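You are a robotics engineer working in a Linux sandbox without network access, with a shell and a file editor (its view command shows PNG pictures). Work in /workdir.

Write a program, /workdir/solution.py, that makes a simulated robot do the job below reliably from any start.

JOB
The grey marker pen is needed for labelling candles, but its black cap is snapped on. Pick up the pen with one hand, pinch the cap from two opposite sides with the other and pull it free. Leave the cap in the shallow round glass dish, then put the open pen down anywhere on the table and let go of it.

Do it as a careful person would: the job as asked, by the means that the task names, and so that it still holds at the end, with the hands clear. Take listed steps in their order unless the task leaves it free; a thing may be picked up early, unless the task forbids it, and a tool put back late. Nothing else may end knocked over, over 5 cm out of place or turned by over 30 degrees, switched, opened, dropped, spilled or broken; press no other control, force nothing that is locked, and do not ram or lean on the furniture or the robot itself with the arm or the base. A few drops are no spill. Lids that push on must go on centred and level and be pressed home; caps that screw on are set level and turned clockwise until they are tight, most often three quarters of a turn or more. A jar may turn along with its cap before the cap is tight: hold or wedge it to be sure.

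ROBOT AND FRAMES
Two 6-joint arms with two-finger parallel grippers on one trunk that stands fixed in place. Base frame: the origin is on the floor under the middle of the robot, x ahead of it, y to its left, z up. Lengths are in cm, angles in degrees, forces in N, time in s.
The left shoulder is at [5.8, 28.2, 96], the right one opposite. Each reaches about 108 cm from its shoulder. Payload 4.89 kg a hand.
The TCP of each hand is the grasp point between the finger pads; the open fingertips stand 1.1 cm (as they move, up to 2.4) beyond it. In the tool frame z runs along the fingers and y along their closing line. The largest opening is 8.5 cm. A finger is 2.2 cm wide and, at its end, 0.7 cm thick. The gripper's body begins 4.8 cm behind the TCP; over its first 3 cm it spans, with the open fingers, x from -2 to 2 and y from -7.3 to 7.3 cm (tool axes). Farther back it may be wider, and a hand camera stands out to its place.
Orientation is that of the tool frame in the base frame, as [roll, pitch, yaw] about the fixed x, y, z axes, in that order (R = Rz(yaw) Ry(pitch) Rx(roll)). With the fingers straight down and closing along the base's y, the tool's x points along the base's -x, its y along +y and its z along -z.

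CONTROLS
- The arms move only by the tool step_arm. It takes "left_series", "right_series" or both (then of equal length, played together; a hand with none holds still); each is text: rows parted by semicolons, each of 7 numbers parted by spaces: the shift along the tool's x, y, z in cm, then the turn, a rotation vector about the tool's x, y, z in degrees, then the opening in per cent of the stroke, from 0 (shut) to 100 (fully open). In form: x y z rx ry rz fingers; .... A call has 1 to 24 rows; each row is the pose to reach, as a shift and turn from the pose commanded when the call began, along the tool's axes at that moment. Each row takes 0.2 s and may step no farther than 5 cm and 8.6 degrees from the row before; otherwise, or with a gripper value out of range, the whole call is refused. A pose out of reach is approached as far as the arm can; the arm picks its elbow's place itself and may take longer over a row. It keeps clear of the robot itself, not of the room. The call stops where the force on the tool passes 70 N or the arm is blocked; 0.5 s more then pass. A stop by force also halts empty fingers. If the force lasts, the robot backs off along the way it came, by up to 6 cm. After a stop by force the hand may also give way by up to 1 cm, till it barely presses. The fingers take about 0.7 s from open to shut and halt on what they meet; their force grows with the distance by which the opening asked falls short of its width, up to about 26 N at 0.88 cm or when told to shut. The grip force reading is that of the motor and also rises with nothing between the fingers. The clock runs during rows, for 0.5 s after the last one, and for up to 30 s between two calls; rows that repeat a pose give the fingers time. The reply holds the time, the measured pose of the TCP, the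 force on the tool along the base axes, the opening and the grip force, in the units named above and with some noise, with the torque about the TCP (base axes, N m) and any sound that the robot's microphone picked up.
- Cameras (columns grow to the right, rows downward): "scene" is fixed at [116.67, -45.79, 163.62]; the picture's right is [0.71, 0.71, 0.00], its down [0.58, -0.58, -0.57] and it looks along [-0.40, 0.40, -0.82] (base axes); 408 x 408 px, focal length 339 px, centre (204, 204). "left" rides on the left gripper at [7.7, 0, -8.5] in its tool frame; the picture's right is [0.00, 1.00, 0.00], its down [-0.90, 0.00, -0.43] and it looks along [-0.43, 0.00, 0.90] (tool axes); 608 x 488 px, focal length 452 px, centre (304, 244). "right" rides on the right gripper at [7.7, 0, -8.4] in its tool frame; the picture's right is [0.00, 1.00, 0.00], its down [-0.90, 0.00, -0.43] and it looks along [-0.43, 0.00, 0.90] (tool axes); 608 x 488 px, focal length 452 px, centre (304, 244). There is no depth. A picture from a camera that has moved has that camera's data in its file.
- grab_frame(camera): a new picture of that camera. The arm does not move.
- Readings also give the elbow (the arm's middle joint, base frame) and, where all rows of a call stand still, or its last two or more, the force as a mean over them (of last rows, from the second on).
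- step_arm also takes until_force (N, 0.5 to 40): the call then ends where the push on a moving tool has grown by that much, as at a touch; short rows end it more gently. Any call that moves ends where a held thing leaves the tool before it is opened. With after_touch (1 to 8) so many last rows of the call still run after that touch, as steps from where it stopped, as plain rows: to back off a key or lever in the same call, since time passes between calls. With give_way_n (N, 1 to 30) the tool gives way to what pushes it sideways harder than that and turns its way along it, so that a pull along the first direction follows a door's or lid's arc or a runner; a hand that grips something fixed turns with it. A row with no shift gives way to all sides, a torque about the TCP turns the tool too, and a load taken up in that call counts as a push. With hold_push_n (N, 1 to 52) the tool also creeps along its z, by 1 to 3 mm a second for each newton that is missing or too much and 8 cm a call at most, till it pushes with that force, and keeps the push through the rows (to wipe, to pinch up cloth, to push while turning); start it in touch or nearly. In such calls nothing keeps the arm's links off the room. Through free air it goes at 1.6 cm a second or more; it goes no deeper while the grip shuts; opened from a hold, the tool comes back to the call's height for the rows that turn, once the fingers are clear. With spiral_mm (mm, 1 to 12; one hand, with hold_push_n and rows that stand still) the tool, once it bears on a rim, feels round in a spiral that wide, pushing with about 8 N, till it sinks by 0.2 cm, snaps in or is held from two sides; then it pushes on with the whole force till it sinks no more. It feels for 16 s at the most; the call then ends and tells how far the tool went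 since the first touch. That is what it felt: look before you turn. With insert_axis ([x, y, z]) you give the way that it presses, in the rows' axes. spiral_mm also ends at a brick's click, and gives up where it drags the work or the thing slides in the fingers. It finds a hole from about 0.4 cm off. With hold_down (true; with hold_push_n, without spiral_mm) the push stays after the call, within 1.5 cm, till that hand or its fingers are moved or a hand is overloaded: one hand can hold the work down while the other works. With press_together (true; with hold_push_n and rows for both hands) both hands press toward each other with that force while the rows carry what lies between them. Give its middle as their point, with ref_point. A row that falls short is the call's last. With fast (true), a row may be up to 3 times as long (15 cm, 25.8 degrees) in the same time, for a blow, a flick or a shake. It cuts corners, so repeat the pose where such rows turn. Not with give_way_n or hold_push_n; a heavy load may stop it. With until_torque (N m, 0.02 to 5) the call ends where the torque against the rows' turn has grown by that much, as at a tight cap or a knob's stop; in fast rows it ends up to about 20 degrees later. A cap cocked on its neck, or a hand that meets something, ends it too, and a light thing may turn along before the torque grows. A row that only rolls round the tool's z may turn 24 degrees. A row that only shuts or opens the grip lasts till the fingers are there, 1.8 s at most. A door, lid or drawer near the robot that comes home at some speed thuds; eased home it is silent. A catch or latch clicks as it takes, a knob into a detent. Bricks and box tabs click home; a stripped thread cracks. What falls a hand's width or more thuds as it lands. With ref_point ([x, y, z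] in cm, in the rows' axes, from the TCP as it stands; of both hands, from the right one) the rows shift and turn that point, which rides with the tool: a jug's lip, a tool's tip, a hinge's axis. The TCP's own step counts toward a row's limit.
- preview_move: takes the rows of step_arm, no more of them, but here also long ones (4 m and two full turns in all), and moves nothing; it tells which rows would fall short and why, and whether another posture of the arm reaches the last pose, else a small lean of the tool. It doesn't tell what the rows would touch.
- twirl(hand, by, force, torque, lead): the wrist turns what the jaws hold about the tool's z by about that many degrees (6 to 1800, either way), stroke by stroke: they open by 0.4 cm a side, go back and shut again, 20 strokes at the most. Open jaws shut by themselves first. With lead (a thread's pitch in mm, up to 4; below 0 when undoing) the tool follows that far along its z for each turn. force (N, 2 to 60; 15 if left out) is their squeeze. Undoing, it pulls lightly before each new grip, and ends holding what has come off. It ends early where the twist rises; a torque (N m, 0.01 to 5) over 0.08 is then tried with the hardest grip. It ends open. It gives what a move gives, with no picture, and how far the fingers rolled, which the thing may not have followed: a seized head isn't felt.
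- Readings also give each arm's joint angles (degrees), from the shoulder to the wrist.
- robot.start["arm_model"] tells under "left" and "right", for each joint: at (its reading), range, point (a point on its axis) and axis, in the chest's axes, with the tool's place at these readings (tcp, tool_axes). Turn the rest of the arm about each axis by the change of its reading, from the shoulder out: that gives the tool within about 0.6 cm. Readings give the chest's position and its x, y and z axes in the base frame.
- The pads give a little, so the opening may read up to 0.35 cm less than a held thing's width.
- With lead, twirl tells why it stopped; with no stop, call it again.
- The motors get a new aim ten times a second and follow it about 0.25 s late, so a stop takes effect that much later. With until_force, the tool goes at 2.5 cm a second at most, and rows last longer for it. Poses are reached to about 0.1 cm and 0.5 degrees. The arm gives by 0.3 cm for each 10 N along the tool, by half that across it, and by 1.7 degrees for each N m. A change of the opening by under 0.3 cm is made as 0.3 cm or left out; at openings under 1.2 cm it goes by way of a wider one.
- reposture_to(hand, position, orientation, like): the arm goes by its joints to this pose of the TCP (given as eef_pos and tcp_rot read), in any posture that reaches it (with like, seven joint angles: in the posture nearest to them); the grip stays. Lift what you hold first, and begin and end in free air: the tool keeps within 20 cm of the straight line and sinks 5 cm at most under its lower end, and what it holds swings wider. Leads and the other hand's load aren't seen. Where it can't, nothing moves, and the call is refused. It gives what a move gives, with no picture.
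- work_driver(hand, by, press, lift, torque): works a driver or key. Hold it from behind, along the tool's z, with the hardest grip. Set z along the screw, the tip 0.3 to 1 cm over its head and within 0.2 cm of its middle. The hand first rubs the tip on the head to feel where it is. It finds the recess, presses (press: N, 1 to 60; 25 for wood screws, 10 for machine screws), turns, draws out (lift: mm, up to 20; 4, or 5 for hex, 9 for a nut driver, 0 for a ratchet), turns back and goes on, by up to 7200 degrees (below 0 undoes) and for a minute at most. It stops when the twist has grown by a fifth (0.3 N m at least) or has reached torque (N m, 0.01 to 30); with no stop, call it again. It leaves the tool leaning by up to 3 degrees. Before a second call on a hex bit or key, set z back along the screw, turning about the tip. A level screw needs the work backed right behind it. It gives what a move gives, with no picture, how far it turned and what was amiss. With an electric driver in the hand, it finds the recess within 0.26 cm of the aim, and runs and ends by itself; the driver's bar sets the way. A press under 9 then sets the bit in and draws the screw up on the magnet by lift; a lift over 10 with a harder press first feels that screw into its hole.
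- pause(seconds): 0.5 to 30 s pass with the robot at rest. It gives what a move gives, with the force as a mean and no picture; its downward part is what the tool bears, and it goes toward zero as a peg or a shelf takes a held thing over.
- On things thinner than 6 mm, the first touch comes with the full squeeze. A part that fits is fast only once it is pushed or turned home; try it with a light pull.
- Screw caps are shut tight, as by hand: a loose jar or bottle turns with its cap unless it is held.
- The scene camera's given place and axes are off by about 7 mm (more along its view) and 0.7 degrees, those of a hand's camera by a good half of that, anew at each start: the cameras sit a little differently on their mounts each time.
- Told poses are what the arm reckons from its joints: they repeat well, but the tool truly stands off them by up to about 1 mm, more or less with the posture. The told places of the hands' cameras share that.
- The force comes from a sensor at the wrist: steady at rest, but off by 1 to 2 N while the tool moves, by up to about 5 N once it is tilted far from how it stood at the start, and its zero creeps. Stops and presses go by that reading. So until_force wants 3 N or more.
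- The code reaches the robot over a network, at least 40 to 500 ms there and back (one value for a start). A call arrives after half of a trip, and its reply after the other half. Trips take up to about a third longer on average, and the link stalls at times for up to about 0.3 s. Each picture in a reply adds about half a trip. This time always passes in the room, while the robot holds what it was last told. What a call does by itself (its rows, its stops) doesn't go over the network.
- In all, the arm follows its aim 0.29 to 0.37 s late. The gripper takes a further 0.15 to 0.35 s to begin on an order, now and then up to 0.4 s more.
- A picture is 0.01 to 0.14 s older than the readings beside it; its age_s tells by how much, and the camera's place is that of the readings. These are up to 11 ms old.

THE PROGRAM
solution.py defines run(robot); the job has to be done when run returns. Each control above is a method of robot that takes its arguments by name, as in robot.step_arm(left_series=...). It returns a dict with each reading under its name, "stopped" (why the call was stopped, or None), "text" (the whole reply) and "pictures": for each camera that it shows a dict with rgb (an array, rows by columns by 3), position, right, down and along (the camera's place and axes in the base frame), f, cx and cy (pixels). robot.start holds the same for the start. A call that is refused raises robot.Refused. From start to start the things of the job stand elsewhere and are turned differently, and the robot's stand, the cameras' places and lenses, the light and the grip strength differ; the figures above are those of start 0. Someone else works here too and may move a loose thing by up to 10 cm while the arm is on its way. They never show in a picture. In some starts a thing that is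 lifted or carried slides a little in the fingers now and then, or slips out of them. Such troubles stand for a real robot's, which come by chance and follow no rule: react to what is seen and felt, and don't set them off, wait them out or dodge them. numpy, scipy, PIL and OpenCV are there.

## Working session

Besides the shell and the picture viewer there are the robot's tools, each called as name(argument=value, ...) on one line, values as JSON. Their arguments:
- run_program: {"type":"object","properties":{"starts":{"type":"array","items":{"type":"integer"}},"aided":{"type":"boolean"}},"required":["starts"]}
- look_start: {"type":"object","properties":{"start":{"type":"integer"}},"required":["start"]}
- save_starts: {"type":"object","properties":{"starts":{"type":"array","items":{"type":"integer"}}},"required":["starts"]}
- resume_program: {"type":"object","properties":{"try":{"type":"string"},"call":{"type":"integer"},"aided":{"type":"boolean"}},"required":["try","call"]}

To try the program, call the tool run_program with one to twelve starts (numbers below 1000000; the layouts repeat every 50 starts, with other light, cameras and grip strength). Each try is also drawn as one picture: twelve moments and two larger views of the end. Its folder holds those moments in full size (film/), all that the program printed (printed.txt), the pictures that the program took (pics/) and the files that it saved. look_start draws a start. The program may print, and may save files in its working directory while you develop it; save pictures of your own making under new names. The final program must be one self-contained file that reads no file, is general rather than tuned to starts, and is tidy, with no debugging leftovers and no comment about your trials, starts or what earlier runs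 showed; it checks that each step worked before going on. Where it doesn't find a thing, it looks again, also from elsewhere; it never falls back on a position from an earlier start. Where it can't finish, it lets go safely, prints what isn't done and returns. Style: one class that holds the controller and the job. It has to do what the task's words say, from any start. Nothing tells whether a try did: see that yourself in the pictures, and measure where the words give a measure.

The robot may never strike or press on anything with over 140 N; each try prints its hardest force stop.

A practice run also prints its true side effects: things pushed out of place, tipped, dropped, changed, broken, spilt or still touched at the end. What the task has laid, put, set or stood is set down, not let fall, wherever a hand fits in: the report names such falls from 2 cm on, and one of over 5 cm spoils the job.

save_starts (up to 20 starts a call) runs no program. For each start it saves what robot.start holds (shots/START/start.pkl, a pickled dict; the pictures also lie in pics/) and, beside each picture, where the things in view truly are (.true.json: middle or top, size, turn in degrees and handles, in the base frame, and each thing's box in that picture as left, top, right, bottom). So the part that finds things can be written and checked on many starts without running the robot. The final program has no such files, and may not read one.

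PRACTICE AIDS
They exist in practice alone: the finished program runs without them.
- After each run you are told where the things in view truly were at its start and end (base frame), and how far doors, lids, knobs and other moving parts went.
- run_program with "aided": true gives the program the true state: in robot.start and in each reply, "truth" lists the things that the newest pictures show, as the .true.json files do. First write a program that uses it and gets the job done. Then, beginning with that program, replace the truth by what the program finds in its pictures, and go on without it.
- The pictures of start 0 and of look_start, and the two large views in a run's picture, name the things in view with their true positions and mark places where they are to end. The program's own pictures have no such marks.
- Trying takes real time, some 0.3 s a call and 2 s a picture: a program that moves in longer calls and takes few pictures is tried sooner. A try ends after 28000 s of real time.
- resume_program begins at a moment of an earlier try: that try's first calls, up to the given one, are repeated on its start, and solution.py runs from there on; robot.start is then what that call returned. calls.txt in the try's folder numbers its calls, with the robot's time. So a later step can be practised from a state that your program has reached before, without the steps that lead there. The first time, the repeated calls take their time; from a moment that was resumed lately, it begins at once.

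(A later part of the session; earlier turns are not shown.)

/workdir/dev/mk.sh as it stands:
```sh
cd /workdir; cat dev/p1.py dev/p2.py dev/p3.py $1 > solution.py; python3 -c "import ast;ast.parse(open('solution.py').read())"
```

```bash
cd /workdir; sed -n 451,880p dev/p3.py
```

```text
    def let_go(self, hand, away=None):
        """Open a little, so that what was held settles between the fingers, then wider, and leave."""
        self.load[hand] = None
        self.fingers(hand, self.width(hand) + 0.7)
        self.fingers(hand, 2.6)
        self.shift(hand, STANDOFF * (-self.pose(hand)[1][:, 2] if away is None else away))

    # Looking -----------------------------------------------------------------------------------

    def sweep(self, hand):
        """Pictures of the table along both arcs, from other places at each survey."""
        views, phase = [], (0, 0.4, -0.4)[self.surveys % 3]
        if not self.load[hand]:
            self.fingers(hand, STROKE)
        for step, *postures in ARCS:
            for k in range(-5, 6):
                q = np.r_[(k + phase) * step, postures[k % 2]] * [1, 1, 1, 1, 1, self.arms[hand].side]
                if self.crowding(hand, q, STROKE, None) < 5:
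                    self.swing(hand, q)
                    views.append(self.look(hand))
        self.make_way(hand)
        return views

    def survey(self, span=None):
        """Search the table for the dish and a part of the pen, with the empty hands if there are any.

        Till something has been touched, it also calibrates the cameras and maps the table.
        """
        if self.holder(BARREL) and self.surveys >= 2:
            self.lay(self.holder(BARREL))
        for hand in OTHER:
            self.make_way(hand)
        hands = [hand for hand in OTHER if not self.load[hand]] or [self.holder(CAP)]
        views = [view for hand in hands for view in self.sweep(hand)]
        self.surveys += 1
        if self.untouched:
            self.first_views, self.mounts = views, calibrate(views)
            self.points = point_cloud(views)
            self.table = table_height(self.points)
        if not self.find_dish(views, (70, -60), (135, 50), 0.2) and not self.dish_stays(views):
            raise RuntimeError("the dish is not to be seen")
        if span:
            pen, score = find_part(views, (66, -55), (126, 50), self.table, span, self.novelty)
            if score < SURE:
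                raise RuntimeError(NAMES[span] + " is not to be seen")
            self.lying[span] = pen
        if self.untouched:
            self.table = (self.table + self.dish[2] - DISH_HEIGHTS[1]) / 2
            self.draw_map(self.lying[PEN])
        if not any(self.load.values()):
            self.choose_way()

    def find_dish(self, views, low, high, doubt=0):
        """Note the dish's place if it shows clearly within this rectangle; gives whether it does."""
        z = self.table + DISH_HEIGHTS[1] if doubt else self.dish[2]
        dish, score = find_rim(views, low, high, z, doubt)
        found = score > (0.32 if len(views) > 8 else 0.42)
        if found:
            self.dish = dish
        return found

    def dish_stays(self, views):
        """Whether the dish is at its last place; a faint match is enough for that."""
        if self.dish is None:
            return False
        dish, score = climb(lambda centres: rim_scores(views, centres), self.dish, (0.4, 0.4, 0), 6, 150)
        return score > 0.19 and length(dish - self.dish) < 0.8

    def look_at(self, hand, pen, span, inward, distance):
        if not self.load[hand]:
            self.fingers(hand, OPEN)
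        views = []
        for tcp, axes in self.plan_look(hand, pen, span, inward, distance):
            self.travel(hand, tcp, axes)
            views.append(self.look(hand))
        return views

    def inspect_lying(self, hand, span, inward):
        """Measure a lying part from near by; if it is not there, search for it from farther off."""
        for _ in range(3):
            expected = self.lying.pop(span)
            views = self.look_at(hand, expected, span, inward, NEAR)
            pen, score = fit_pen(views, expected, span, 0.7, UP, self.table)
            if score + self.novelty(pen[None], span)[0] > SURE and departure(pen, expected, span) < 3:
                self.lying[span] = toward_mouth(views, pen) if span == CAP else pen
                return self.lying[span]
            views += self.look_at(hand, expected, span, inward, FAR)
            middle = stretch(expected, span).mean(0)[:2]
            pen, score = find_part(views, middle - 22, middle + 22, self.table, span, self.novelty)
            if score < SURE:
                break
            self.lying[span] = pen
        raise RuntimeError(NAMES[span] + " is not where it was")

    def inspect_held(self, giver, inward):
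        """Measure how the pen sits in one hand, with the other hand's camera."""
        load, expected, (tcp, axes) = self.load[giver], self.held_pose(giver), self.pose(giver)
        views = self.look_at(OTHER[giver], expected, load.span, inward, NEAR)
        pads = tcp + axes[:, 2] * (fingertip(2 * PEN_RADIUS) - 0.8)
        guesses = (expected, best_swing(views, expected, load.span, pads, axes[:, 1]))
        fits = [fit_pen(views, guess, load.span, 0.6, axes[:, 1]) for guess in guesses]
        pen, score = max(fits, key=lambda fit: fit[1])
        if score > 0.4:
            self.hold(giver, pen, load.span, load.grip._replace(spot=dot(pads - pen[:3], heading(*pen[3:]))))
        if score < 0.55 or departure(pen, expected, load.span) > 4:
            raise RuntimeError("the pen does not sit in the %s hand as it did" % giver)
        return pen

    def inspect_dish(self, hand):
        """Measure the dish's place, following it if it has been moved; gives the last views."""
        for distance in (NEAR, FAR, NEAR):
            place, bearing = self.dish, yaw_dip(self.dish - self.arms[hand].base)[0]
            views = self.look_at(hand, np.r_[place, bearing, 0], (-4, 4), 1, distance)
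            if self.dish_stays(views):
                return views
            self.find_dish(views, place[:2] - 17, place[:2] + 17)
        self.survey()
        raise RuntimeError("the dish has been moved")

    def hover(self, hand, plan):
        """Go to the first of some poses planned for the dish, see that it is still there, and give the rest."""
        poses, _ = plan(hand, self.load[hand])
        self.travel(hand, *poses[0])
        if not self.dish_stays([self.look(hand)]):
            self.inspect_dish(hand)
            poses, _ = plan(hand, self.load[hand])
            self.travel(hand, *poses[0])
        return poses[1:]

    def sight_seat(self, hand):
        """Where the hand must go to seat its cap, as its camera shows cap and pen; it cannot tell their heights."""
        view, (tcp, axes) = self.look(hand), self.pose(hand)
        for each, load in self.load.items():
            shift = best_shift(view, self.held_pose(each), load.span, axes[:, 1], (1.5, 0.5), 0.03)
            load.at += shift @ self.pose(each)[1]
        return tcp + self.held_pose(OTHER[hand])[:3] - self.held_pose(hand)[:3]

    # Handling ----------------------------------------------------------------------------------

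    def pinch(self, hand, tcp, axes):
        """Close in on a grip from the standoff, or down to the table, and shut the fingers."""
        opening, self.untouched = self.opening[hand], False
        self.straight(hand, tcp - 2.2 * axes[:, 2], axes)
        if self.straight(hand, tcp, axes, 0.3, until_force=5):
            self.shift(hand, 0.08 * UP)
        if length(self.pose(hand)[0] - tcp) < 0.85:
            self.fingers(hand, 0)
            if 0.6 < self.width(hand) < 1.7:
                return
        self.fingers(hand, opening)
        self.straight(hand, tcp - STANDOFF * axes[:, 2], axes)
        raise RuntimeError("the %s hand has missed its grip" % hand)

    def pick(self, hand, span, wish):
        """Pick up a lying part. A cap is first drawn off the nib, in case it has stayed on that."""
        pen, other = self.inspect_lying(hand, span, wish.inward), OTHER[hand]
        grip, tcp, axes, _ = self.plan_grip(hand, pen, wish, self.shape(other, self.load[other]), True)
        self.travel(hand, tcp - STANDOFF * axes[:, 2], axes)
        self.fingers(hand, SNUG)
        if length(best_shift(self.look(hand), pen, span, heading(pen[3] + 90, 0), (3.5, 3.5), 0.08)) > 0.9:
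            raise RuntimeError(NAMES[span] + " has been moved")
        self.pinch(hand, tcp, axes)
        self.hold(hand, self.lying.pop(span), span, grip)
        if span == CAP and BARREL in self.lying:
            self.straight(hand, self.pose(hand)[0] - 2.6 * heading(*pen[3:]), None, 0.5, until_force=3)
        self.shift(hand, 5 * UP, 1.0)

    def fetch(self, span, options):
        """Pick a part up with the best of these hands and grips; early ones and untried ones are preferred."""
        if span not in self.lying:
            self.survey(span)
        plans = []
        for rank, (hand, wish) in enumerate(options):
            with contextlib.suppress(RuntimeError):
                resting = robot_shape(self.arms[OTHER[hand]], REST, STROKE, None)
                _, tcp, axes, cost = self.plan_grip(hand, self.lying[span], wish, resting, True)
                plans.append((cost + 8 * np.sqrt(rank) + 5 * self.misses[hand, wish], hand, wish, tcp, axes))
        if not plans:
            self.misses[span] += 1
            if self.misses[span] % 2:
                self.inspect_lying(next(hand for hand, _ in options), span, 1)
            else:
                del self.lying[span]
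            raise RuntimeError(NAMES[span] + " is out of reach")
        _, hand, wish, tcp, axes = min(plans, key=lambda plan: plan[0])
        self.misses[hand, wish] += 1
        if self.load[hand]:
            self.lay(hand)
        self.make_way(OTHER[hand], (tcp, axes))
        self.pick(hand, span, wish)
        self.misses.clear()

    def present(self, giver, wish):
        """Hold the pen out for the other hand's grip; gives the pen's pose, and that hand's."""
        goal = self.plan_handover(giver, wish)
        self.make_way(OTHER[giver], goal)
        self.travel(giver, *goal)
        pen = self.inspect_held(giver, wish.inward)
        return pen, *self.plan_grip(OTHER[giver], pen, wish, self.shape(giver), False)[1:3]

    def join(self, giver, wish):
        """Grip the pen with the other hand too."""
        taker = OTHER[giver]
        pen, tcp, axes = self.present(giver, wish)
        self.travel(taker, tcp - STANDOFF * axes[:, 2], axes)
        self.pinch(taker, tcp, axes)
        self.hold(taker, pen, self.load[giver].span, wish)

    def pass_on(self, giver, wish):
        self.join(giver, wish)
        self.let_go(giver)
        self.swing(giver, REST)

    def regrip(self, hand, wish):
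        """Pass the pen to and fro till this hand holds it with this grip."""
        while not self.holds(hand, wish):
            holder = self.holder(PEN, HUNG, BARREL)
            taken = [self.load[holder].grip]
            if holder == hand:
                taken, grips = taken + [wish], (MIDDLE_GRIP, FRONT_GRIP, REAR_GRIP)
            else:
                grips = (wish, FRONT_GRIP, REAR_GRIP)
            self.pass_on(holder, next(grip for grip in grips if all(abs(grip.spot - g.spot) > 3 for g in taken)))

    def set_down(self, hand, tcp, axes):
        """Lower the load from the standoff above this pose till it touches, as far as the arm has room, and let go."""
        lower = tcp - UP * np.arange(0, 2.6, 0.25)[:, None]
        costs = self.crowding(hand, inverse(self.arms[hand], lower, axes)[0], 1.0, None, landing=True)
        self.straight(hand, tcp + UP, axes, 1.5)
        if self.straight(hand, lower[np.argmax(np.r_[costs[2:], BLOCKED] >= BLOCKED)], axes, 0.25, until_force=3):
            self.shift(hand, 0.1 * UP)
        self.note_fall(hand, self.load[hand].span)
        self.let_go(hand, UP)

    def lay(self, hand):
        self.make_way(OTHER[hand])
        tcp, axes = self.plan_laying(hand)
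        self.travel(hand, tcp + STANDOFF * UP, axes)
        self.set_down(hand, tcp, axes)

    def place_cap(self, hand):
        """Set the cap down in the dish; gives views from the way back."""
        self.set_down(hand, *self.hover(hand, self.plan_placing)[0])
        return self.inspect_dish(hand)

    def thread(self, hand, axis):
        """Try to slide the cap over the pen's neck, up to its seat; gives whether it got there.

        A dry run comes first: it must meet nothing, and push neither part back in the fingers.
        """
        self.straight(hand, self.sight_seat(hand) - 3 * axis, None, 0.8)
        seat = self.sight_seat(hand)
        self.straight(hand, seat - 2.8 * axis, None, 0.8)
        if self.straight(hand, seat - 0.15 * axis, None, 0.15, until_force=4):
            return False
        self.straight(hand, seat - 3 * axis, None, 0.5)
        if length(self.sight_seat(hand) - seat) > 0.25:
            return False
        touched = self.straight(hand, seat + 0.9 * axis, None, 0.15, until_force=4)
        return touched and abs(dot(self.pose(hand)[0] - seat, axis)) < 0.5

    def hang_cap(self, hand):
        """Slide the cap back over the nib, trying higher and lower if need be, and leave it there unsnapped."""
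        holder = OTHER[hand]
        if length(self.held_pose(hand)[:3] - self.held_pose(holder)[:3]) > PULL + 1:
            pen, tcp, axes = self.present(holder, self.load[hand].grip)
            self.travel(hand, tcp - PULL * heading(*pen[3:]), axes)
        axis = heading(*self.held_pose(holder)[3:])
        across = np.cross(axis, self.pose(hand)[1][:, 1]) @ self.pose(holder)[1]
        for rise in np.diff([0, 0, 1, -1, 2, -2, 0, 3, -3, 4, -4, 5, -5, 0]):
            self.load[holder].at += 0.25 * rise * across
            if self.thread(hand, axis):
                self.shift(hand, -0.6 * axis, 0.3)
                self.shift(hand, 0.4 * axis, 0.3)
                self.load[holder].span = HUNG
                self.let_go(hand)
                self.swing(hand, REST)
                return
            self.shift(hand, -3 * axis, 0.8)
        self.shift(hand, -4 * axis)
        self.lay(hand)
        raise RuntimeError("the cap does not go over the nib")

    def tip_cap(self, hand):
        """Carry the loose cap to the dish on the nib and let it slide off; gives views from the way back."""
        self.regrip(hand, END_GRIP)
        for tcp, axes in self.hover(hand, self.plan_tipping):
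            self.straight(hand, tcp, axes, 0.8)
        self.load[hand].span = BARREL
        back, views = heading(*self.held_pose(hand)[3:]), []
        for way in (4 * back, 3 * back + 2 * UP):
            self.shift(hand, way)
            views.append(self.look(hand))
        return views

    def shows_parting(self, hand):
        """Whether the camera of the hand that has pulled at the cap shows the open pen left behind."""
        view, scores = self.look(hand), []
        for holder, span in ((OTHER[hand], BARREL), (hand, PEN)):
            pen = self.held_pose(holder)[None]
            scores.append(pen_scores([view], pen[:, :3], heading(*pen[:, 3:].T), span, 0.25)[0])
        return scores[0] > scores[1]

    # The job -----------------------------------------------------------------------------------

    def choose_way(self):
        """Choose the hand that brings the cap to the dish: in its fingers if they reach, else on the pen's tip."""
        level = np.zeros(5)
        for self.near, span, grip, plan in ((True, CAP, CAP_GRIP, self.plan_placing),
                                            (False, HUNG, END_GRIP, self.plan_tipping)):
            load = as_load(level, span, grip, *grip_pose(level, grip, 0))
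            cost, self.bringer = min((self.dish_cost(plan, hand, load), hand) for hand in OTHER)
            if cost < EASY:
                return

    def uncap(self):
        """Pick the pen up, pinch the cap with the other hand and pull it free."""
        if self.holder(CAP, BARREL) or BARREL in self.lying:
            return
        if not self.holder(PEN) and PEN not in self.lying:
            self.survey(PEN)
        puller = self.bringer if self.near else OTHER[self.bringer]
        holder = OTHER[puller]
        if not self.holder(PEN):
            options = [(holder, REAR_GRIP), (puller, TIP_GRIP), (puller, REAR_GRIP), (holder, TIP_GRIP)]
            options.insert(1 if self.untouched else 0, (holder, MIDDLE_GRIP._replace(inward=-1)))
            self.fetch(PEN, options + [(puller, MIDDLE_GRIP)])
        if self.near:
            if not self.holds(holder, MIDDLE_GRIP):
                self.regrip(holder, REAR_GRIP)
            self.join(holder, CAP_GRIP)
        else:
            self.regrip(puller, TIP_GRIP)
            self.join(puller, END_GRIP)
        self.shift(puller, -PULL * heading(*self.held_pose(puller)[3:]), 0.4)
        if self.holder(PEN) and not self.shows_parting(puller):
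            self.let_go(holder)
            raise RuntimeError("the cap has not come off")
        self.note_parting()

    def fetch_barrel(self):
        if not self.holder(BARREL):
            grips = (MIDDLE_GRIP, MIDDLE_GRIP._replace(inward=-1), REAR_GRIP)
            self.fetch(BARREL, [(hand, grip) for hand in OTHER if not self.load[hand] for grip in grips])

    def fetch_cap(self):
        """Pick the cap up. To go over the nib, its mouth must point away from the hand."""
        hands = sorted(OTHER, key=lambda hand: (bool(self.load[hand]), hand != self.bringer))
        second = CAP_GRIP._replace(spot=-CAP_GRIP.spot, inward=-1) if self.near else TIP_GRIP
        self.fetch(CAP, [(hand, grip) for hand in hands for grip in (CAP_GRIP, second)])

    def in_dish(self, cap):
        return length(cap[:2] - self.dish[:2]) < DISH_RADII[1] - 0.7 and cap[2] < self.table + 3

    def shows_cap_in_dish(self, views):
        cap, score = find_part(views, self.dish[:2] - 6, self.dish[:2] + 6, self.floor(self.dish), CAP, self.novelty)
        return score > SURE and self.in_dish(cap) and self.dish_stays(views)

    def deliver_cap(self):
        """Leave the cap in the dish. One beyond the fingers' reach gets it from the tip of the pen."""
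        if not self.holder(CAP, HUNG):
            if CAP not in self.lying:
                self.survey(CAP)
                if self.in_dish(self.lying[CAP]):
                    return
            self.fetch_cap()
        hand = self.holder(CAP)
        if hand and self.near and self.dish_cost(self.plan_placing, hand, self.load[hand]) < 2 * EASY:
            views = self.place_cap(hand)
        else:
            if hand:
                self.fetch_barrel()
                self.hang_cap(hand)
            hand = self.bringer
            views = self.tip_cap(hand)
        self.lying.pop(CAP, None)
        if not self.shows_cap_in_dish(views) and not self.shows_cap_in_dish(self.inspect_dish(hand)):
            raise RuntimeError("the cap is not to be seen in the dish")

    def put_pen_down(self):
        """Lay the open pen on the table and see that it stays there. Held from behind, it would not lie flat."""
        self.fetch_barrel()
        if self.holds(self.holder(BARREL), END_GRIP):
            self.pass_on(self.holder(BARREL), MIDDLE_GRIP)
        hand = self.holder(BARREL)
        self.lay(hand)
        inward = np.sign(dot(heading(*self.lying[BARREL][3:]), self.pose(hand)[1][:, 0]))
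        if self.inspect_lying(hand, BARREL, int(inward))[2] > self.table + 1.5:
            raise RuntimeError("the open pen does not lie on the table")
        self.swing(hand, REST)

    def regroup(self):
        """After a setback, leave the pen to one hand and get both hands into free air."""
        if all(load and load.span != CAP for load in self.load.values()):
            self.let_go("right")
        for hand, load in self.load.items():
            if self.crowding(hand, self.joints(hand), self.width(hand), load) >= BLOCKED:
                self.shift(hand, 2 * UP - 4 * self.pose(hand)[1][:, 2], 1.0)

    def unload(self):
        """Lay down what is held and withdraw both arms."""
        for hand in 3 * list(OTHER):
            with contextlib.suppress(RuntimeError, self.robot.Refused):
                self.regroup()
                if self.load[hand]:
                    self.lay(hand)
                self.swing(hand, REST)

    def work(self):
        """Take the steps in turn. After a setback, go on from how things then are; if it recurs, with empty hands."""
        setbacks = Counter()
        while self.steps:
            try:
                self.regroup()
                self.steps[0][1]()
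                self.steps.pop(0)
            except (RuntimeError, self.robot.Refused) as setback:
                print("Setback: %s." % setback)
                setbacks[str(setback)] += 1
                if sum(setbacks.values()) + 2 * self.surveys > PATIENCE:
                    self.unload()
                    print("Not done: " + "; ".join(lack for lack, _ in self.steps) + ".")
                    return
                if setbacks[str(setback)] % 3 == 0:
                    self.unload()


def run(robot):
    Uncapper(robot).work()
```

```bash
cd /workdir; cat dev/dbg.py; cat dev/x.py; cat dev/lg.sh dev/lg2.sh dev/sum.sh; cat /tmp/t9.py
```

```text
import pickle, time, traceback, json, glob
np.set_printoptions(precision=2, suppress=True, linewidth=170)
LOG = open('log.txt', 'w', buffering=1); FITS = []; _print = print
def log(*a): _print(*a, file=LOG)
def print(*a): _print(*a); log('!!', *a)
class Spy:
    def __init__(s, robot): s.r = robot; s.start = robot.start; s.Refused = robot.Refused; s.T = {}; s.n = 0; s.t = 0; s.seen = {}
    def grab_frame(s, **k):
        r = s.r.grab_frame(**k); s.n += 1
        for t in r.get('truth', []):
            if t['name'] not in ('marker pen', 'marker cap', 'glass dish'): continue
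            c = np.array(t['centre']); old = s.T.get(t['name'])
            if old is None or length(old - c) > .25:
                log('      truth', s.n, t['name'], c, t.get('yaw'), t.get('tilt')); s.T[t['name']] = c
            s.seen[t['name']] = (s.n, c, t.get('yaw'), t.get('tilt'))
        return r
    def __getattr__(s, name):
        def call(**k):
            r = getattr(s.r, name)(**k); s.n += 1; s.t = r['time_s']; h = 'left' if 'left_series' in k else 'right'
            extra = [l[:110] for l in r['text'].split('\n') if not l.startswith(('left_', 'right_', 'chest', 'time_s', 'stopped')) and 'joints allow' not in l]
            if r['stopped'] or extra: log('    >>', s.n, h, str(r['stopped'])[:70], extra, r[h + '_eef_pos'], 'F', r[h + '_contact_force'], 'w', r['left_gripper_width'], r['right_gripper_width'])
            return r
        return call
STOP = [None]; RESUME = []; STATES = {}; ACT = [None]
def save(s):
    d = {k: v for k, v in s.__dict__.items() if k not in ('robot', 'reading', 'steps', 'points', 'distances', 'bare', 'inland', 'load', 'misses', 'first_views')}
    d['load'] = {h: l and dict(l.__dict__, grip=tuple(l.grip)) for h, l in s.load.items()}; d['left_steps'] = len(s.steps)
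    STATES[s.robot.n] = pickle.dumps(d); pickle.dump(STATES, open('states.pkl', 'wb'))
def restore(u, run, n, maprun=None):
    d = pickle.loads(pickle.load(open('/workdir/runs/%s/states.pkl' % run, 'rb'))[n]); u.steps = u.steps[-d.pop('left_steps'):]
    d['load'] = {h: l and SimpleNamespace(**dict(l, grip=Grip(*l['grip']))) for h, l in d['load'].items()}; u.__dict__.update(d)
    m = pickle.load(open('/workdir/runs/%s/map1.pkl' % (maprun or run), 'rb')); u.points = m[0].astype(float); u.draw_map(m[1] if len(m) > 1 else np.zeros(5)); u.robot.n = n; u.untouched = False
    if len(m) > 2:
        for num, hand, mount, q in m[2]:
            f = [p for p in sorted(glob.glob('/workdir/runs/%s/pics/*.png' % (maprun or run)), key=lambda p: int(p.split('/')[-1].split('_')[0])) if '/000_' not in p][num - 1][:-4]; j = json.load(open(f + '.json')); j['rgb'] = cv2.imread(f + '.png')[..., ::-1].copy()
            v = make_view(hand, j, u.mounts[hand], [robot_shape(u.arms[h], *q[h], None) for h in OTHER]); v.n = num; v.q = q; v.mount = mount; u.first_views.append(v)
def trace(name):
    f = getattr(Uncapper, name)
    def g(s, *a, **k):
        log('[%d t=%.0f] %s' % (s.robot.n, s.robot.t, name), *[NAMES.get(x, x) if not isinstance(x, Grip) else x.spot for x in a if isinstance(x, (str, int, tuple))]); save(s)
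        if name == STOP[0]: raise SystemExit
        r = f(s, *a, **k); save(s)
        if name == 'survey':
            log('  table %.2f' % s.table, 'dish', s.dish); s.untouched and pickle.dump((s.points.astype(np.float32), s.lying[PEN], [(v.pic, v.hand, v.mount, v.q) for v in s.first_views]), open('map1.pkl', 'wb'))
        if name in ('pinch',): log('  w', s.width('left'), s.width('right'), 'F', s.reading['left_contact_force'], s.reading['right_contact_force'])
        return r
    setattr(Uncapper, name, g)
for n in 'survey pick join pinch set_down place_cap hang_cap thread tip_cap lay unload inspect_dish'.split():
    if hasattr(Uncapper, n): trace(n)
_ch = Uncapper.cheapest
def cheapest(cost, starts, spread, what, rounds=22, count=240):
    c = max([climb(lambda t: -cost(*t.T), s, spread, rounds, count) for s in starts], key=lambda p: p[1])[0][:, None]; v = cost(*c)[0]; most = BLOCKED
    if len(c) < 12 and not what.startswith('look') or v > 12: log('  plan', what, c[:, 0] if len(c) < 12 else '', 'cost %.1f' % v)
    if v >= most: raise RuntimeError("there is no room or reach to " + what)
    return c
Uncapper.cheapest = staticmethod(cheapest)
_look = Uncapper.look
def look(s, hand):
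    v = _look(s, hand); PICS[0] += 1; v.pic = PICS[0]; v.n = s.robot.n; v.mount = s.mounts[hand].copy(); v.q = {h: (s.joints(h), s.width(h)) for h in OTHER}; return v
Uncapper.look = look
DEPTH = [0]; PICS = [0]
def errors(pen, span):
    T = SPY[0].seen; out = ''
    if pen is None: return out
    ax = heading(*pen[3:])
    for name, at in (('marker pen', 5.8), ('marker cap', span[0] - CAP[0])):
        if name in T and T[name][0] > SPY[0].n - 4 and span != (CAP if name == 'marker pen' else BARREL):
            e = pen[:3] + at * ax - T[name][1]
            out += ' | %s al %.2f ac %.2f' % (name[7:], e @ ax, length(e - ax * (e @ ax)))
            if name == 'marker pen' or span == CAP: out += ' yaw %.0f dip %.0f' % ((pen[3] - T[name][2] + 90 + 180) % 360 - 180, pen[4] - 90 + T[name][3])
    return out
def shown(f):
    def g(*a, **k):
        DEPTH[0] += 1
        try: r = f(*a, **k)
        finally: DEPTH[0] -= 1
        if not DEPTH[0]:
            span = a[2] if f.__name__ == "fit_pen" else a[4]
            log('  ', f.__name__, r[0], '%.2f' % r[1], errors(r[0], span) if f.__name__ != 'find_rim' else '')
            FITS.append((f.__name__, [(v.n, v.hand, v.mount if hasattr(v, 'mount') else None, v.q) for v in a[0]], a[1:5], r, dict(SPY[0].seen)))
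            pickle.dump(FITS, open('fits.pkl', 'wb'))
        return r
    return g
find_rim, find_part, fit_pen = shown(find_rim), shown(find_part), shown(fit_pen)
SPY = []
_run = run
def run(robot):
    spy = Spy(robot); SPY.append(spy); t0 = time.process_time()
    try:
        if RESUME:
            spy.start = dict(pickle.load(open('/workdir/shots/%d/start.pkl' % (int(RESUME[0].split('start')[1]) % 50), 'rb')), **robot.start)
            u = Uncapper(spy); restore(u, *RESUME); (ACT[0] or Uncapper.work)(u)
        else: _run(spy)
    except SystemExit: pass
    except Exception: (log(traceback.format_exc()), _print('CRASH'))
    spy.grab_frame(camera='scene'); print('end calls %d t %.0f cpu %.0f' % (spy.n, spy.t, time.process_time() - t0))
_sight = Uncapper.sight_seat
def sight_seat(s, hand):
    old = s.pose(hand)[0] + s.held_pose(OTHER[hand])[:3] - s.held_pose(hand)[:3]; r = _sight(s, hand); log('   sight', r, 'moved', (r - old) @ turned('ZY', *s.held_pose(hand)[3:])); return r
Uncapper.sight_seat = sight_seat
_bs = best_shift
def best_shift(view, pen, span, across, reach, step):
    r = _bs(view, pen, span, across, reach, step)
    if step > .05: log('   glance', r)
    return r
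_ds = Uncapper.dish_stays
def dish_stays(s, views):
    r = _ds(s, views); log('   stays', len(views), r, s.dish is not None and '%.2f' % climb(lambda c: rim_scores(views, c), s.dish, (0.4, 0.4, 0), 6, 150)[1]); return r
Uncapper.dish_stays = dish_stays
_ih = Uncapper.inspect_held
def inspect_held(s, giver, inward):
    old = s.held_pose(giver)
    try: return _ih(s, giver, inward)
    finally:
        d = departure(old, s.held_pose(giver), s.load[giver].span) if s.load[giver] else 0
        if d > .7: log('!! slid %.1f' % d, (s.held_pose(giver) - old))
Uncapper.inspect_held = inspect_held
RESUME[:]=['042_start2',126]
def act(u):
    def show(tag):
        for h in OTHER: log(tag,h,u.joints(h),u.reading[h+'_joint angles'][2],u.pose(h)[0],u.reading[h+'_elbow'])
        a,b=[u.shape(h,u.load[h]) for h in ('right','left')]; g=length(a[0][:,None]-b[0])-a[1][:,None]-b[1]; i,j=np.unravel_index(g.argmin(),g.shape); log('gap',g.min(),i,len(a[1]),j,len(b[1]),a[0][i],b[0][j])
    show('a')
    send=Uncapper.send
    def s2(s,hand,tcps,axes,**o):
        send(s,hand,tcps,axes,**o)
        if 'meet' in s.reading['text']:
            log(s.reading['text'][-900:]); show('b'); log(inverse(s.arms[hand],tcps,axes)[0])
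            cv2.imwrite('s.png',np.asarray(s.robot.r.grab_frame(camera='scene')['pictures']['scene']['rgb'])[...,::-1]); raise SystemExit
    Uncapper.send=s2
    u.join('left',END_GRIP)
ACT[0]=act
# compact log: sh dev/lg.sh RUN...
for r in "$@"; do echo "== $r"; grep -v "take hold\|pass the pen\|^  w \|truth.*marker pen\|find_part.*pen al.*dip\|  table " /workdir/runs/$r/log.txt | sed 's/stopped in row \([0-9]*\) ([a-z ]*): the force on the tool changed[a-z ]*/touch/; s/  */ /g' | cut -c1-${W:-150} | head -${N:-70}; done
# sh dev/lg2.sh RUN FROMCALL NLINES
grep -v "take hold\|  table \|glance\|set the cap\|find_rim\|regroup\|^  w " /workdir/runs/$1/log.txt | sed 's/stopped in row \([0-9]*\) ([a-z ]*): /r\1 /; s/  */ /g; s/the force on the tool changed[a-z ]*/touch/; s/the held thing left the tool[a-z; ]*/LEFT/' | awk -v n=$2 '/^\[/{split(substr($1,2),a," "); if (a[1]+0>=n) on=1} on' | awk '!/truth.*marker cap/ || ENVIRON["CAP"]' | cut -c1-${W:-150} | head -$3
# one-screen summary of runs
for r in "$@"; do d=/workdir/runs/$r; echo "== $r"; grep -h "^!!\|left the tool\|leant\|Traceback\|Error\|heard: [a-z, ]*\(thud\|snap\)" $d/log.txt | sed 's/stopped in row \([0-9]*\) ([a-z ]*): /r\1 /; s/  */ /g' | cut -c1-150 | head -${N:-14}; grep -h "truth.*marker cap" $d/log.txt | tail -1 | sed 's/  */ /g'; done
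exec(open('dev/sim.py').read()); verbose(); Uncapper.shows_cap_in_dish=lambda s,v:True
pp=Uncapper.plan_path
def p2(s,hand,goal):
    t0=time.time(); q=pp(s,hand,goal); c,r,w=robot_shape(s.arms[hand],q,max(s.width(hand),s.opening[hand]),s.load[hand]); g=(s.read_map(s.distances,c)-r).min(1)
    t=forward(s.arms[hand],q)[0]; arc=np.r_[0,np.cumsum(length(np.diff(t,axis=0)))]; mid=(arc>6)&(arc<arc[-1]-6)
    if arc[-1]>1 and os.environ.get('PATHS'): print('     path',hand,'load' if s.load[hand] else '','len %.0f zmax %.0f gap ends %.1f %.1f min %.1f mid %.1f  %.1fs'%(arc[-1],t[:,2].max(),g[0],g[-1],g.min(),g[mid].min() if mid.any() else -9,time.time()-t0))
    return q
for run in sys.argv[1:]:
    u=frommap(run); Uncapper.plan_path=p2; print(run,u.dish)
    try:
        u.choose_way(); print(u.near,u.bringer)
        for _,f in u.steps: f()
    except RuntimeError as e: print('FAIL',e)
    Uncapper.plan_path=pp
```

```bash
cd /workdir; sh dev/mk.sh dev/dbg.py; free -m
```

```text
               total        used        free      shared  buff/cache   available
Mem:            3984         367        3566          13         284        3617
Swap:              0           0           0
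```

run_program(starts=[0,1,2,6,7,8], aided=true)

```text
start 0: the program ran to its end; ended at 481 s after 197 calls; force stops 0; side effects: none; picture: runs/044_start0/film.png
truly, at the start (base frame, cm): marker pen middle [97.0, 7.2, 85.0], turned 0.0 degrees; glass dish middle [117.0, -17.2, 76.7], turned -83.0 degrees; round scale tare key middle [81.4, -22.7, 77.8], slid to -0.0 (shut 0.0, open 0.1); round scale power key middle [81.2, -31.2, 77.8], slid to -0.0 (shut 0.0, open 0.1)
truly, at the end (base frame, cm): marker pen middle [88.4, 24.8, 76.5], turned -31.0 degrees; glass dish middle [117.0, -17.2, 76.7], turned -83.0 degrees; bar spoon middle [92.1, -43.9, 88.8], turned -116.0 degrees; shallow plastic cup middle [81.8, -52.1, 77.1], turned -90.0 degrees; small steel jug middle [91.1, -49.2, 81.1], turned 67.0 degrees; round scale power key middle [81.2, -31.2, 77.8], slid to -0.0 (shut 0.0, open 0.1)
truly, parts that move: round scale tare key slides from 0 (shut) to 1 (open) mm: -0 at the start, -0 to -0 on the way, -0 at the end; round scale power key slides from 0 (shut) to 1 (open) mm: -0 at the start, -0 to -0 on the way, -0 at the end; thermometer trigger slides from 0 (shut) to 5 (open) mm: -0 at the start, -0 to -0 on the way, -0 at the end
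end calls 197 t 480 cpu 197

start 1: the program ran to its end; ended at 571 s after 241 calls; force stops 0; side effects: none; picture: runs/044_start1/film.png
truly, at the start (base frame, cm): marker pen middle [102.0, 2.2, 85.0], turned 0.0 degrees; glass dish middle [117.8, -1.2, 76.7], turned 0.0 degrees; round scale power key middle [86.2, -36.2, 77.8], slid to -0.0 (shut 0.0, open 0.1); round scale tare key middle [86.4, -27.7, 77.8], slid to -0.0 (shut 0.0, open 0.1); bar spoon middle [97.1, -48.9, 88.8], turned -116.0 degrees; round scale middle [92.7, -32.1, 76.9], turned -92.0 degrees; tall steel jug middle [95.7, -13.6, 82.1], turned -29.0 degrees; shallow plastic cup middle [86.8, -57.1, 77.1], turned -90.0 degrees; small steel jug middle [96.1, -54.2, 81.1], turned 67.0 degrees
truly, at the end (base frame, cm): marker pen middle [90.0, 23.2, 76.5], turned 176.0 degrees; glass dish middle [117.8, -1.2, 76.7], turned 0.0 degrees; bar spoon middle [97.1, -48.9, 88.8], turned -116.0 degrees; shallow plastic cup middle [86.8, -57.1, 77.1], turned -90.0 degrees; round scale power key middle [86.2, -36.2, 77.8], slid to -0.0 (shut 0.0, open 0.1)
truly, parts that move: round scale power key slides from 0 (shut) to 1 (open) mm: -0 at the start, -0 to -0 on the way, -0 at the end; round scale tare key slides from 0 (shut) to 1 (open) mm: -0 at the start, -0 to -0 on the way, -0 at the end; thermometer trigger slides from 0 (shut) to 5 (open) mm: -0 at the start, -0 to -0 on the way, -0 at the end
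Setback: the cap has slipped from the left hand.
end calls 241 t 571 cpu 246

start 2: the program ran to its end; ended at 410 s after 196 calls; force stops 0; side effects: none; picture: runs/044_start2/film.png
truly, at the start (base frame, cm): marker pen middle [92.0, 2.2, 85.0], turned 0.0 degrees; glass dish middle [106.1, -3.2, 76.7], turned 0.0 degrees; bar spoon middle [87.1, -48.9, 88.8], turned -116.0 degrees; round scale power key middle [76.2, -36.2, 77.8], slid to -0.0 (shut 0.0, open 0.1); round scale tare key middle [76.4, -27.7, 77.8], slid to -0.0 (shut 0.0, open 0.1); round scale middle [82.7, -32.1, 76.9], turned -92.0 degrees; small steel jug middle [86.1, -54.2, 81.1], turned 67.0 degrees; marker cap middle [91.9, 8.0, 85.0], turned 0.0 degrees; shallow plastic cup middle [76.8, -57.1, 77.1], turned -90.0 degrees; tall steel jug middle [85.7, -13.6, 82.1], turned -29.0 degrees; card stand middle [97.0, -29.8, 77.7], turned -34.0 degrees; wick holder middle [99.6, -53.8, 86.5], turned -128.0 degrees; glass beaker middle [98.6, -45.4, 79.6], turned -80.0 degrees; candle middle [92.0, 3.0, 80.3], turned -90.0 degrees; wooden pot middle [101.1, 28.4, 79.0], turned -90.0 degrees; wick middle [99.2, -54.4, 84.2], turned -90.0 degrees
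truly, at the end (base frame, cm): marker pen middle [77.2, 9.0, 76.5], turned 0.0 degrees; glass dish middle [106.1, -3.2, 76.7], turned 0.0 degrees; bar spoon middle [87.1, -48.9, 88.8], turned -116.0 degrees; shallow plastic cup middle [76.8, -57.1, 77.1], turned -90.0 degrees; round scale power key middle [76.2, -36.2, 77.8], slid to -0.0 (shut 0.0, open 0.1); small steel jug middle [86.1, -54.2, 81.1], turned 67.0 degrees; round scale tare key middle [76.4, -27.7, 77.8], slid to -0.0 (shut 0.0, open 0.1); round scale middle [82.7, -32.1, 76.9], turned -92.0 degrees; wick holder middle [99.6, -53.8, 86.5], turned -128.0 degrees
truly, parts that move: round scale power key slides from 0 (shut) to 1 (open) mm: -0 at the start, -0 to -0 on the way, -0 at the end; round scale tare key slides from 0 (shut) to 1 (open) mm: -0 at the start, -0 to -0 on the way, -0 at the end; thermometer trigger slides from 0 (shut) to 5 (open) mm: -0 at the start, -0 to -0 on the way, -0 at the end
end calls 196 t 410 cpu 170

start 6: the program ran to its end; ended at 445 s after 201 calls; force stops 0; side effects: none; picture: runs/044_start6/film.png
truly, at the start (base frame, cm): marker pen middle [102.0, 2.2, 85.0], turned 0.0 degrees; glass dish middle [120.5, -2.2, 76.7], turned 165.0 degrees; round scale tare key middle [86.4, -27.7, 77.8], slid to -0.0 (shut 0.0, open 0.1); round scale power key middle [86.2, -36.2, 77.8], slid to -0.0 (shut 0.0, open 0.1)
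truly, at the end (base frame, cm): marker pen middle [90.1, 25.7, 76.5], turned 0.0 degrees; glass dish middle [120.5, -2.2, 76.7], turned 165.0 degrees; shallow plastic cup middle [86.8, -57.1, 77.1], turned -90.0 degrees; round scale power key middle [86.2, -36.2, 77.8], slid to -0.0 (shut 0.0, open 0.1)
truly, parts that move: round scale tare key slides from 0 (shut) to 1 (open) mm: -0 at the start, -0 to -0 on the way, -0 at the end; round scale power key slides from 0 (shut) to 1 (open) mm: -0 at the start, -0 to -0 on the way, -0 at the end; thermometer trigger slides from 0 (shut) to 5 (open) mm: -0 at the start, -0 to -0 on the way, -0 at the end
end calls 201 t 445 cpu 197

start 7: the program ran to its end; ended at 450 s after 194 calls; force stops 0; side effects: none; picture: runs/044_start7/film.png
truly, at the start (base frame, cm): marker pen middle [97.0, 2.2, 85.0], turned 0.0 degrees; glass dish middle [110.0, -0.9, 76.7], turned -128.0 degrees; round scale tare key middle [81.4, -27.7, 77.8], slid to -0.0 (shut 0.0, open 0.1); round scale power key middle [81.2, -36.2, 77.8], slid to -0.0 (shut 0.0, open 0.1); bar spoon middle [92.1, -48.9, 88.8], turned -116.0 degrees; round scale middle [87.7, -32.1, 76.9], turned -92.0 degrees; tall steel jug middle [90.7, -13.6, 82.1], turned -29.0 degrees; marker cap middle [96.9, 8.0, 85.0], turned 0.0 degrees; shallow plastic cup middle [81.8, -57.1, 77.1], turned -90.0 degrees; small steel jug middle [91.1, -54.2, 81.1], turned 67.0 degrees
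truly, at the end (base frame, cm): marker pen middle [82.3, 4.7, 76.5], turned 0.0 degrees; glass dish middle [110.0, -0.9, 76.7], turned -128.0 degrees; bar spoon middle [92.1, -48.9, 88.8], turned -116.0 degrees; shallow plastic cup middle [81.8, -57.1, 77.1], turned -90.0 degrees; round scale power key middle [81.2, -36.2, 77.8], slid to -0.0 (shut 0.0, open 0.1); small steel jug middle [91.1, -54.2, 81.1], turned 67.0 degrees
truly, parts that move: round scale tare key slides from 0 (shut) to 1 (open) mm: -0 at the start, -0 to -0 on the way, -0 at the end; round scale power key slides from 0 (shut) to 1 (open) mm: -0 at the start, -0 to -0 on the way, -0 at the end; thermometer trigger slides from 0 (shut) to 5 (open) mm: -0 at the start, -0 to -0 on the way, -0 at the end
end calls 194 t 450 cpu 175

start 8: the program ran to its end; ended at 491 s after 203 calls; force stops 0; side effects: none; picture: runs/044_start8/film.png
truly, at the start (base frame, cm): marker pen middle [102.0, -2.8, 85.0], turned 0.0 degrees; glass dish middle [122.1, -25.0, 76.7], turned 1.0 degrees; round scale tare key middle [86.4, -32.7, 77.8], slid to -0.0 (shut 0.0, open 0.1); round scale power key middle [86.2, -41.2, 77.8], slid to -0.0 (shut 0.0, open 0.1)
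truly, at the end (base frame, cm): marker pen middle [90.4, 17.8, 76.5], turned 180.0 degrees; glass dish middle [122.1, -25.0, 76.7], turned 1.0 degrees; bar spoon middle [97.1, -53.9, 88.8], turned -116.0 degrees; round scale power key middle [86.2, -41.2, 77.8], slid to -0.0 (shut 0.0, open 0.1)
truly, parts that move: round scale tare key slides from 0 (shut) to 1 (open) mm: -0 at the start, -0 to -0 on the way, -0 at the end; round scale power key slides from 0 (shut) to 1 (open) mm: -0 at the start, -0 to -0 on the way, -0 at the end; thermometer trigger slides from 0 (shut) to 5 (open) mm: -0 at the start, -0 to -0 on the way, -0 at the end
end calls 203 t 490 cpu 217
```

```bash
cd /workdir; cp dev/p2.py dev/p2_044.py; cp dev/p3.py dev/p3_044.py; sh dev/sum.sh 044_start0 044_start1 044_start2 044_start6 044_start7 044_start8; for r in 0 1 2 6 7 8; do grep "find_part" runs/044_start$r/log.txt | tail -2 | sed 's/  */ /g'; done
```

```text
== 044_start0
!! end calls 197 t 480 cpu 197
 truth 161 marker cap [115.5 -17.9 76.9] -70.0 90
== 044_start1
 >> 145 left r6 the held thing left the tool; the comman [] [96.18, 26.45, 86.32] F [0.9, 1.5, -1.0] w 0.0 1.04
!! Setback: the cap has slipped from the left hand.
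!! slid 1.2 [-0.49 0.23 -0.25 7.31 1.65]
!! slid 1.9 [ 0.09 0.17 -0.44 -1.33 -10.55]
!! end calls 241 t 571 cpu 246
 truth 209 marker cap [116.2 -1.8 77. ] 104.0 90
== 044_start2
!! end calls 196 t 410 cpu 170
 truth 164 marker cap [105.5 -3.6 77. ] 91.0 90
== 044_start6
!! end calls 201 t 445 cpu 197
 truth 160 marker cap [117.7 -1.1 77.5] 56.0 112
== 044_start7
!! end calls 194 t 450 cpu 175
 truth 163 marker cap [109.3 0.6 77.1] 39.0 90
== 044_start8
!! end calls 203 t 490 cpu 217
 truth 167 marker cap [120.9 -25.7 77.1] 22.0 90
 find_part [118.82 -10.36 81.64 16.96 -0.14] 0.67 | cap al 5.38 ac 7.83 yaw 177 dip -0
 find_part [ 115.57 -17.89 76.78 -159.74 -0.02] 0.94 | cap al -0.07 ac 0.12 yaw 0 dip -0
 find_part [101.72 36.02 76.59 59.29 -1.29] 0.70 | cap al 0.18 ac 0.34 yaw 173 dip 7
 find_part [116.12 -1.81 76.89 14.21 1.51] 0.96 | cap al -0.07 ac 0.11 yaw 0 dip 2
 find_part [ 92.02 8.01 85.02 -89.38 0. ] 0.83 | pen al -0.01 ac 0.08 yaw 1 dip 0
 find_part [105.51 -3.54 76.86 1.58 -0. ] 0.98 | cap al 0.01 ac 0.15 yaw 1 dip -0
 find_part [118.59 -1.07 76.84 149.38 -0.02] 0.66 | cap al -0.75 ac 0.81 yaw -177 dip 22
 find_part [ 90.15 31.43 76.54 -89.59 -0.04] 0.97 | pen al 0.07 ac 0.10 yaw 0 dip -0
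 find_part [ 96.94 7.99 85.06 -89.39 0. ] 0.83 | pen al 0.01 ac 0.06 yaw 1 dip 0
 find_part [109.62 0.7 76.81 -53.35 0.21] 0.74 | cap al 0.11 ac 0.43 yaw -2 dip 0
 find_part [123. -19.02 80.98 -88.09 0. ] 0.68 | cap al -6.60 ac 4.52 yaw -20 dip 0
 find_part [ 121. -25.67 76.75 -155.8 -0.02] 0.87 | cap al -0.11 ac 0.35 yaw -88 dip -0
```

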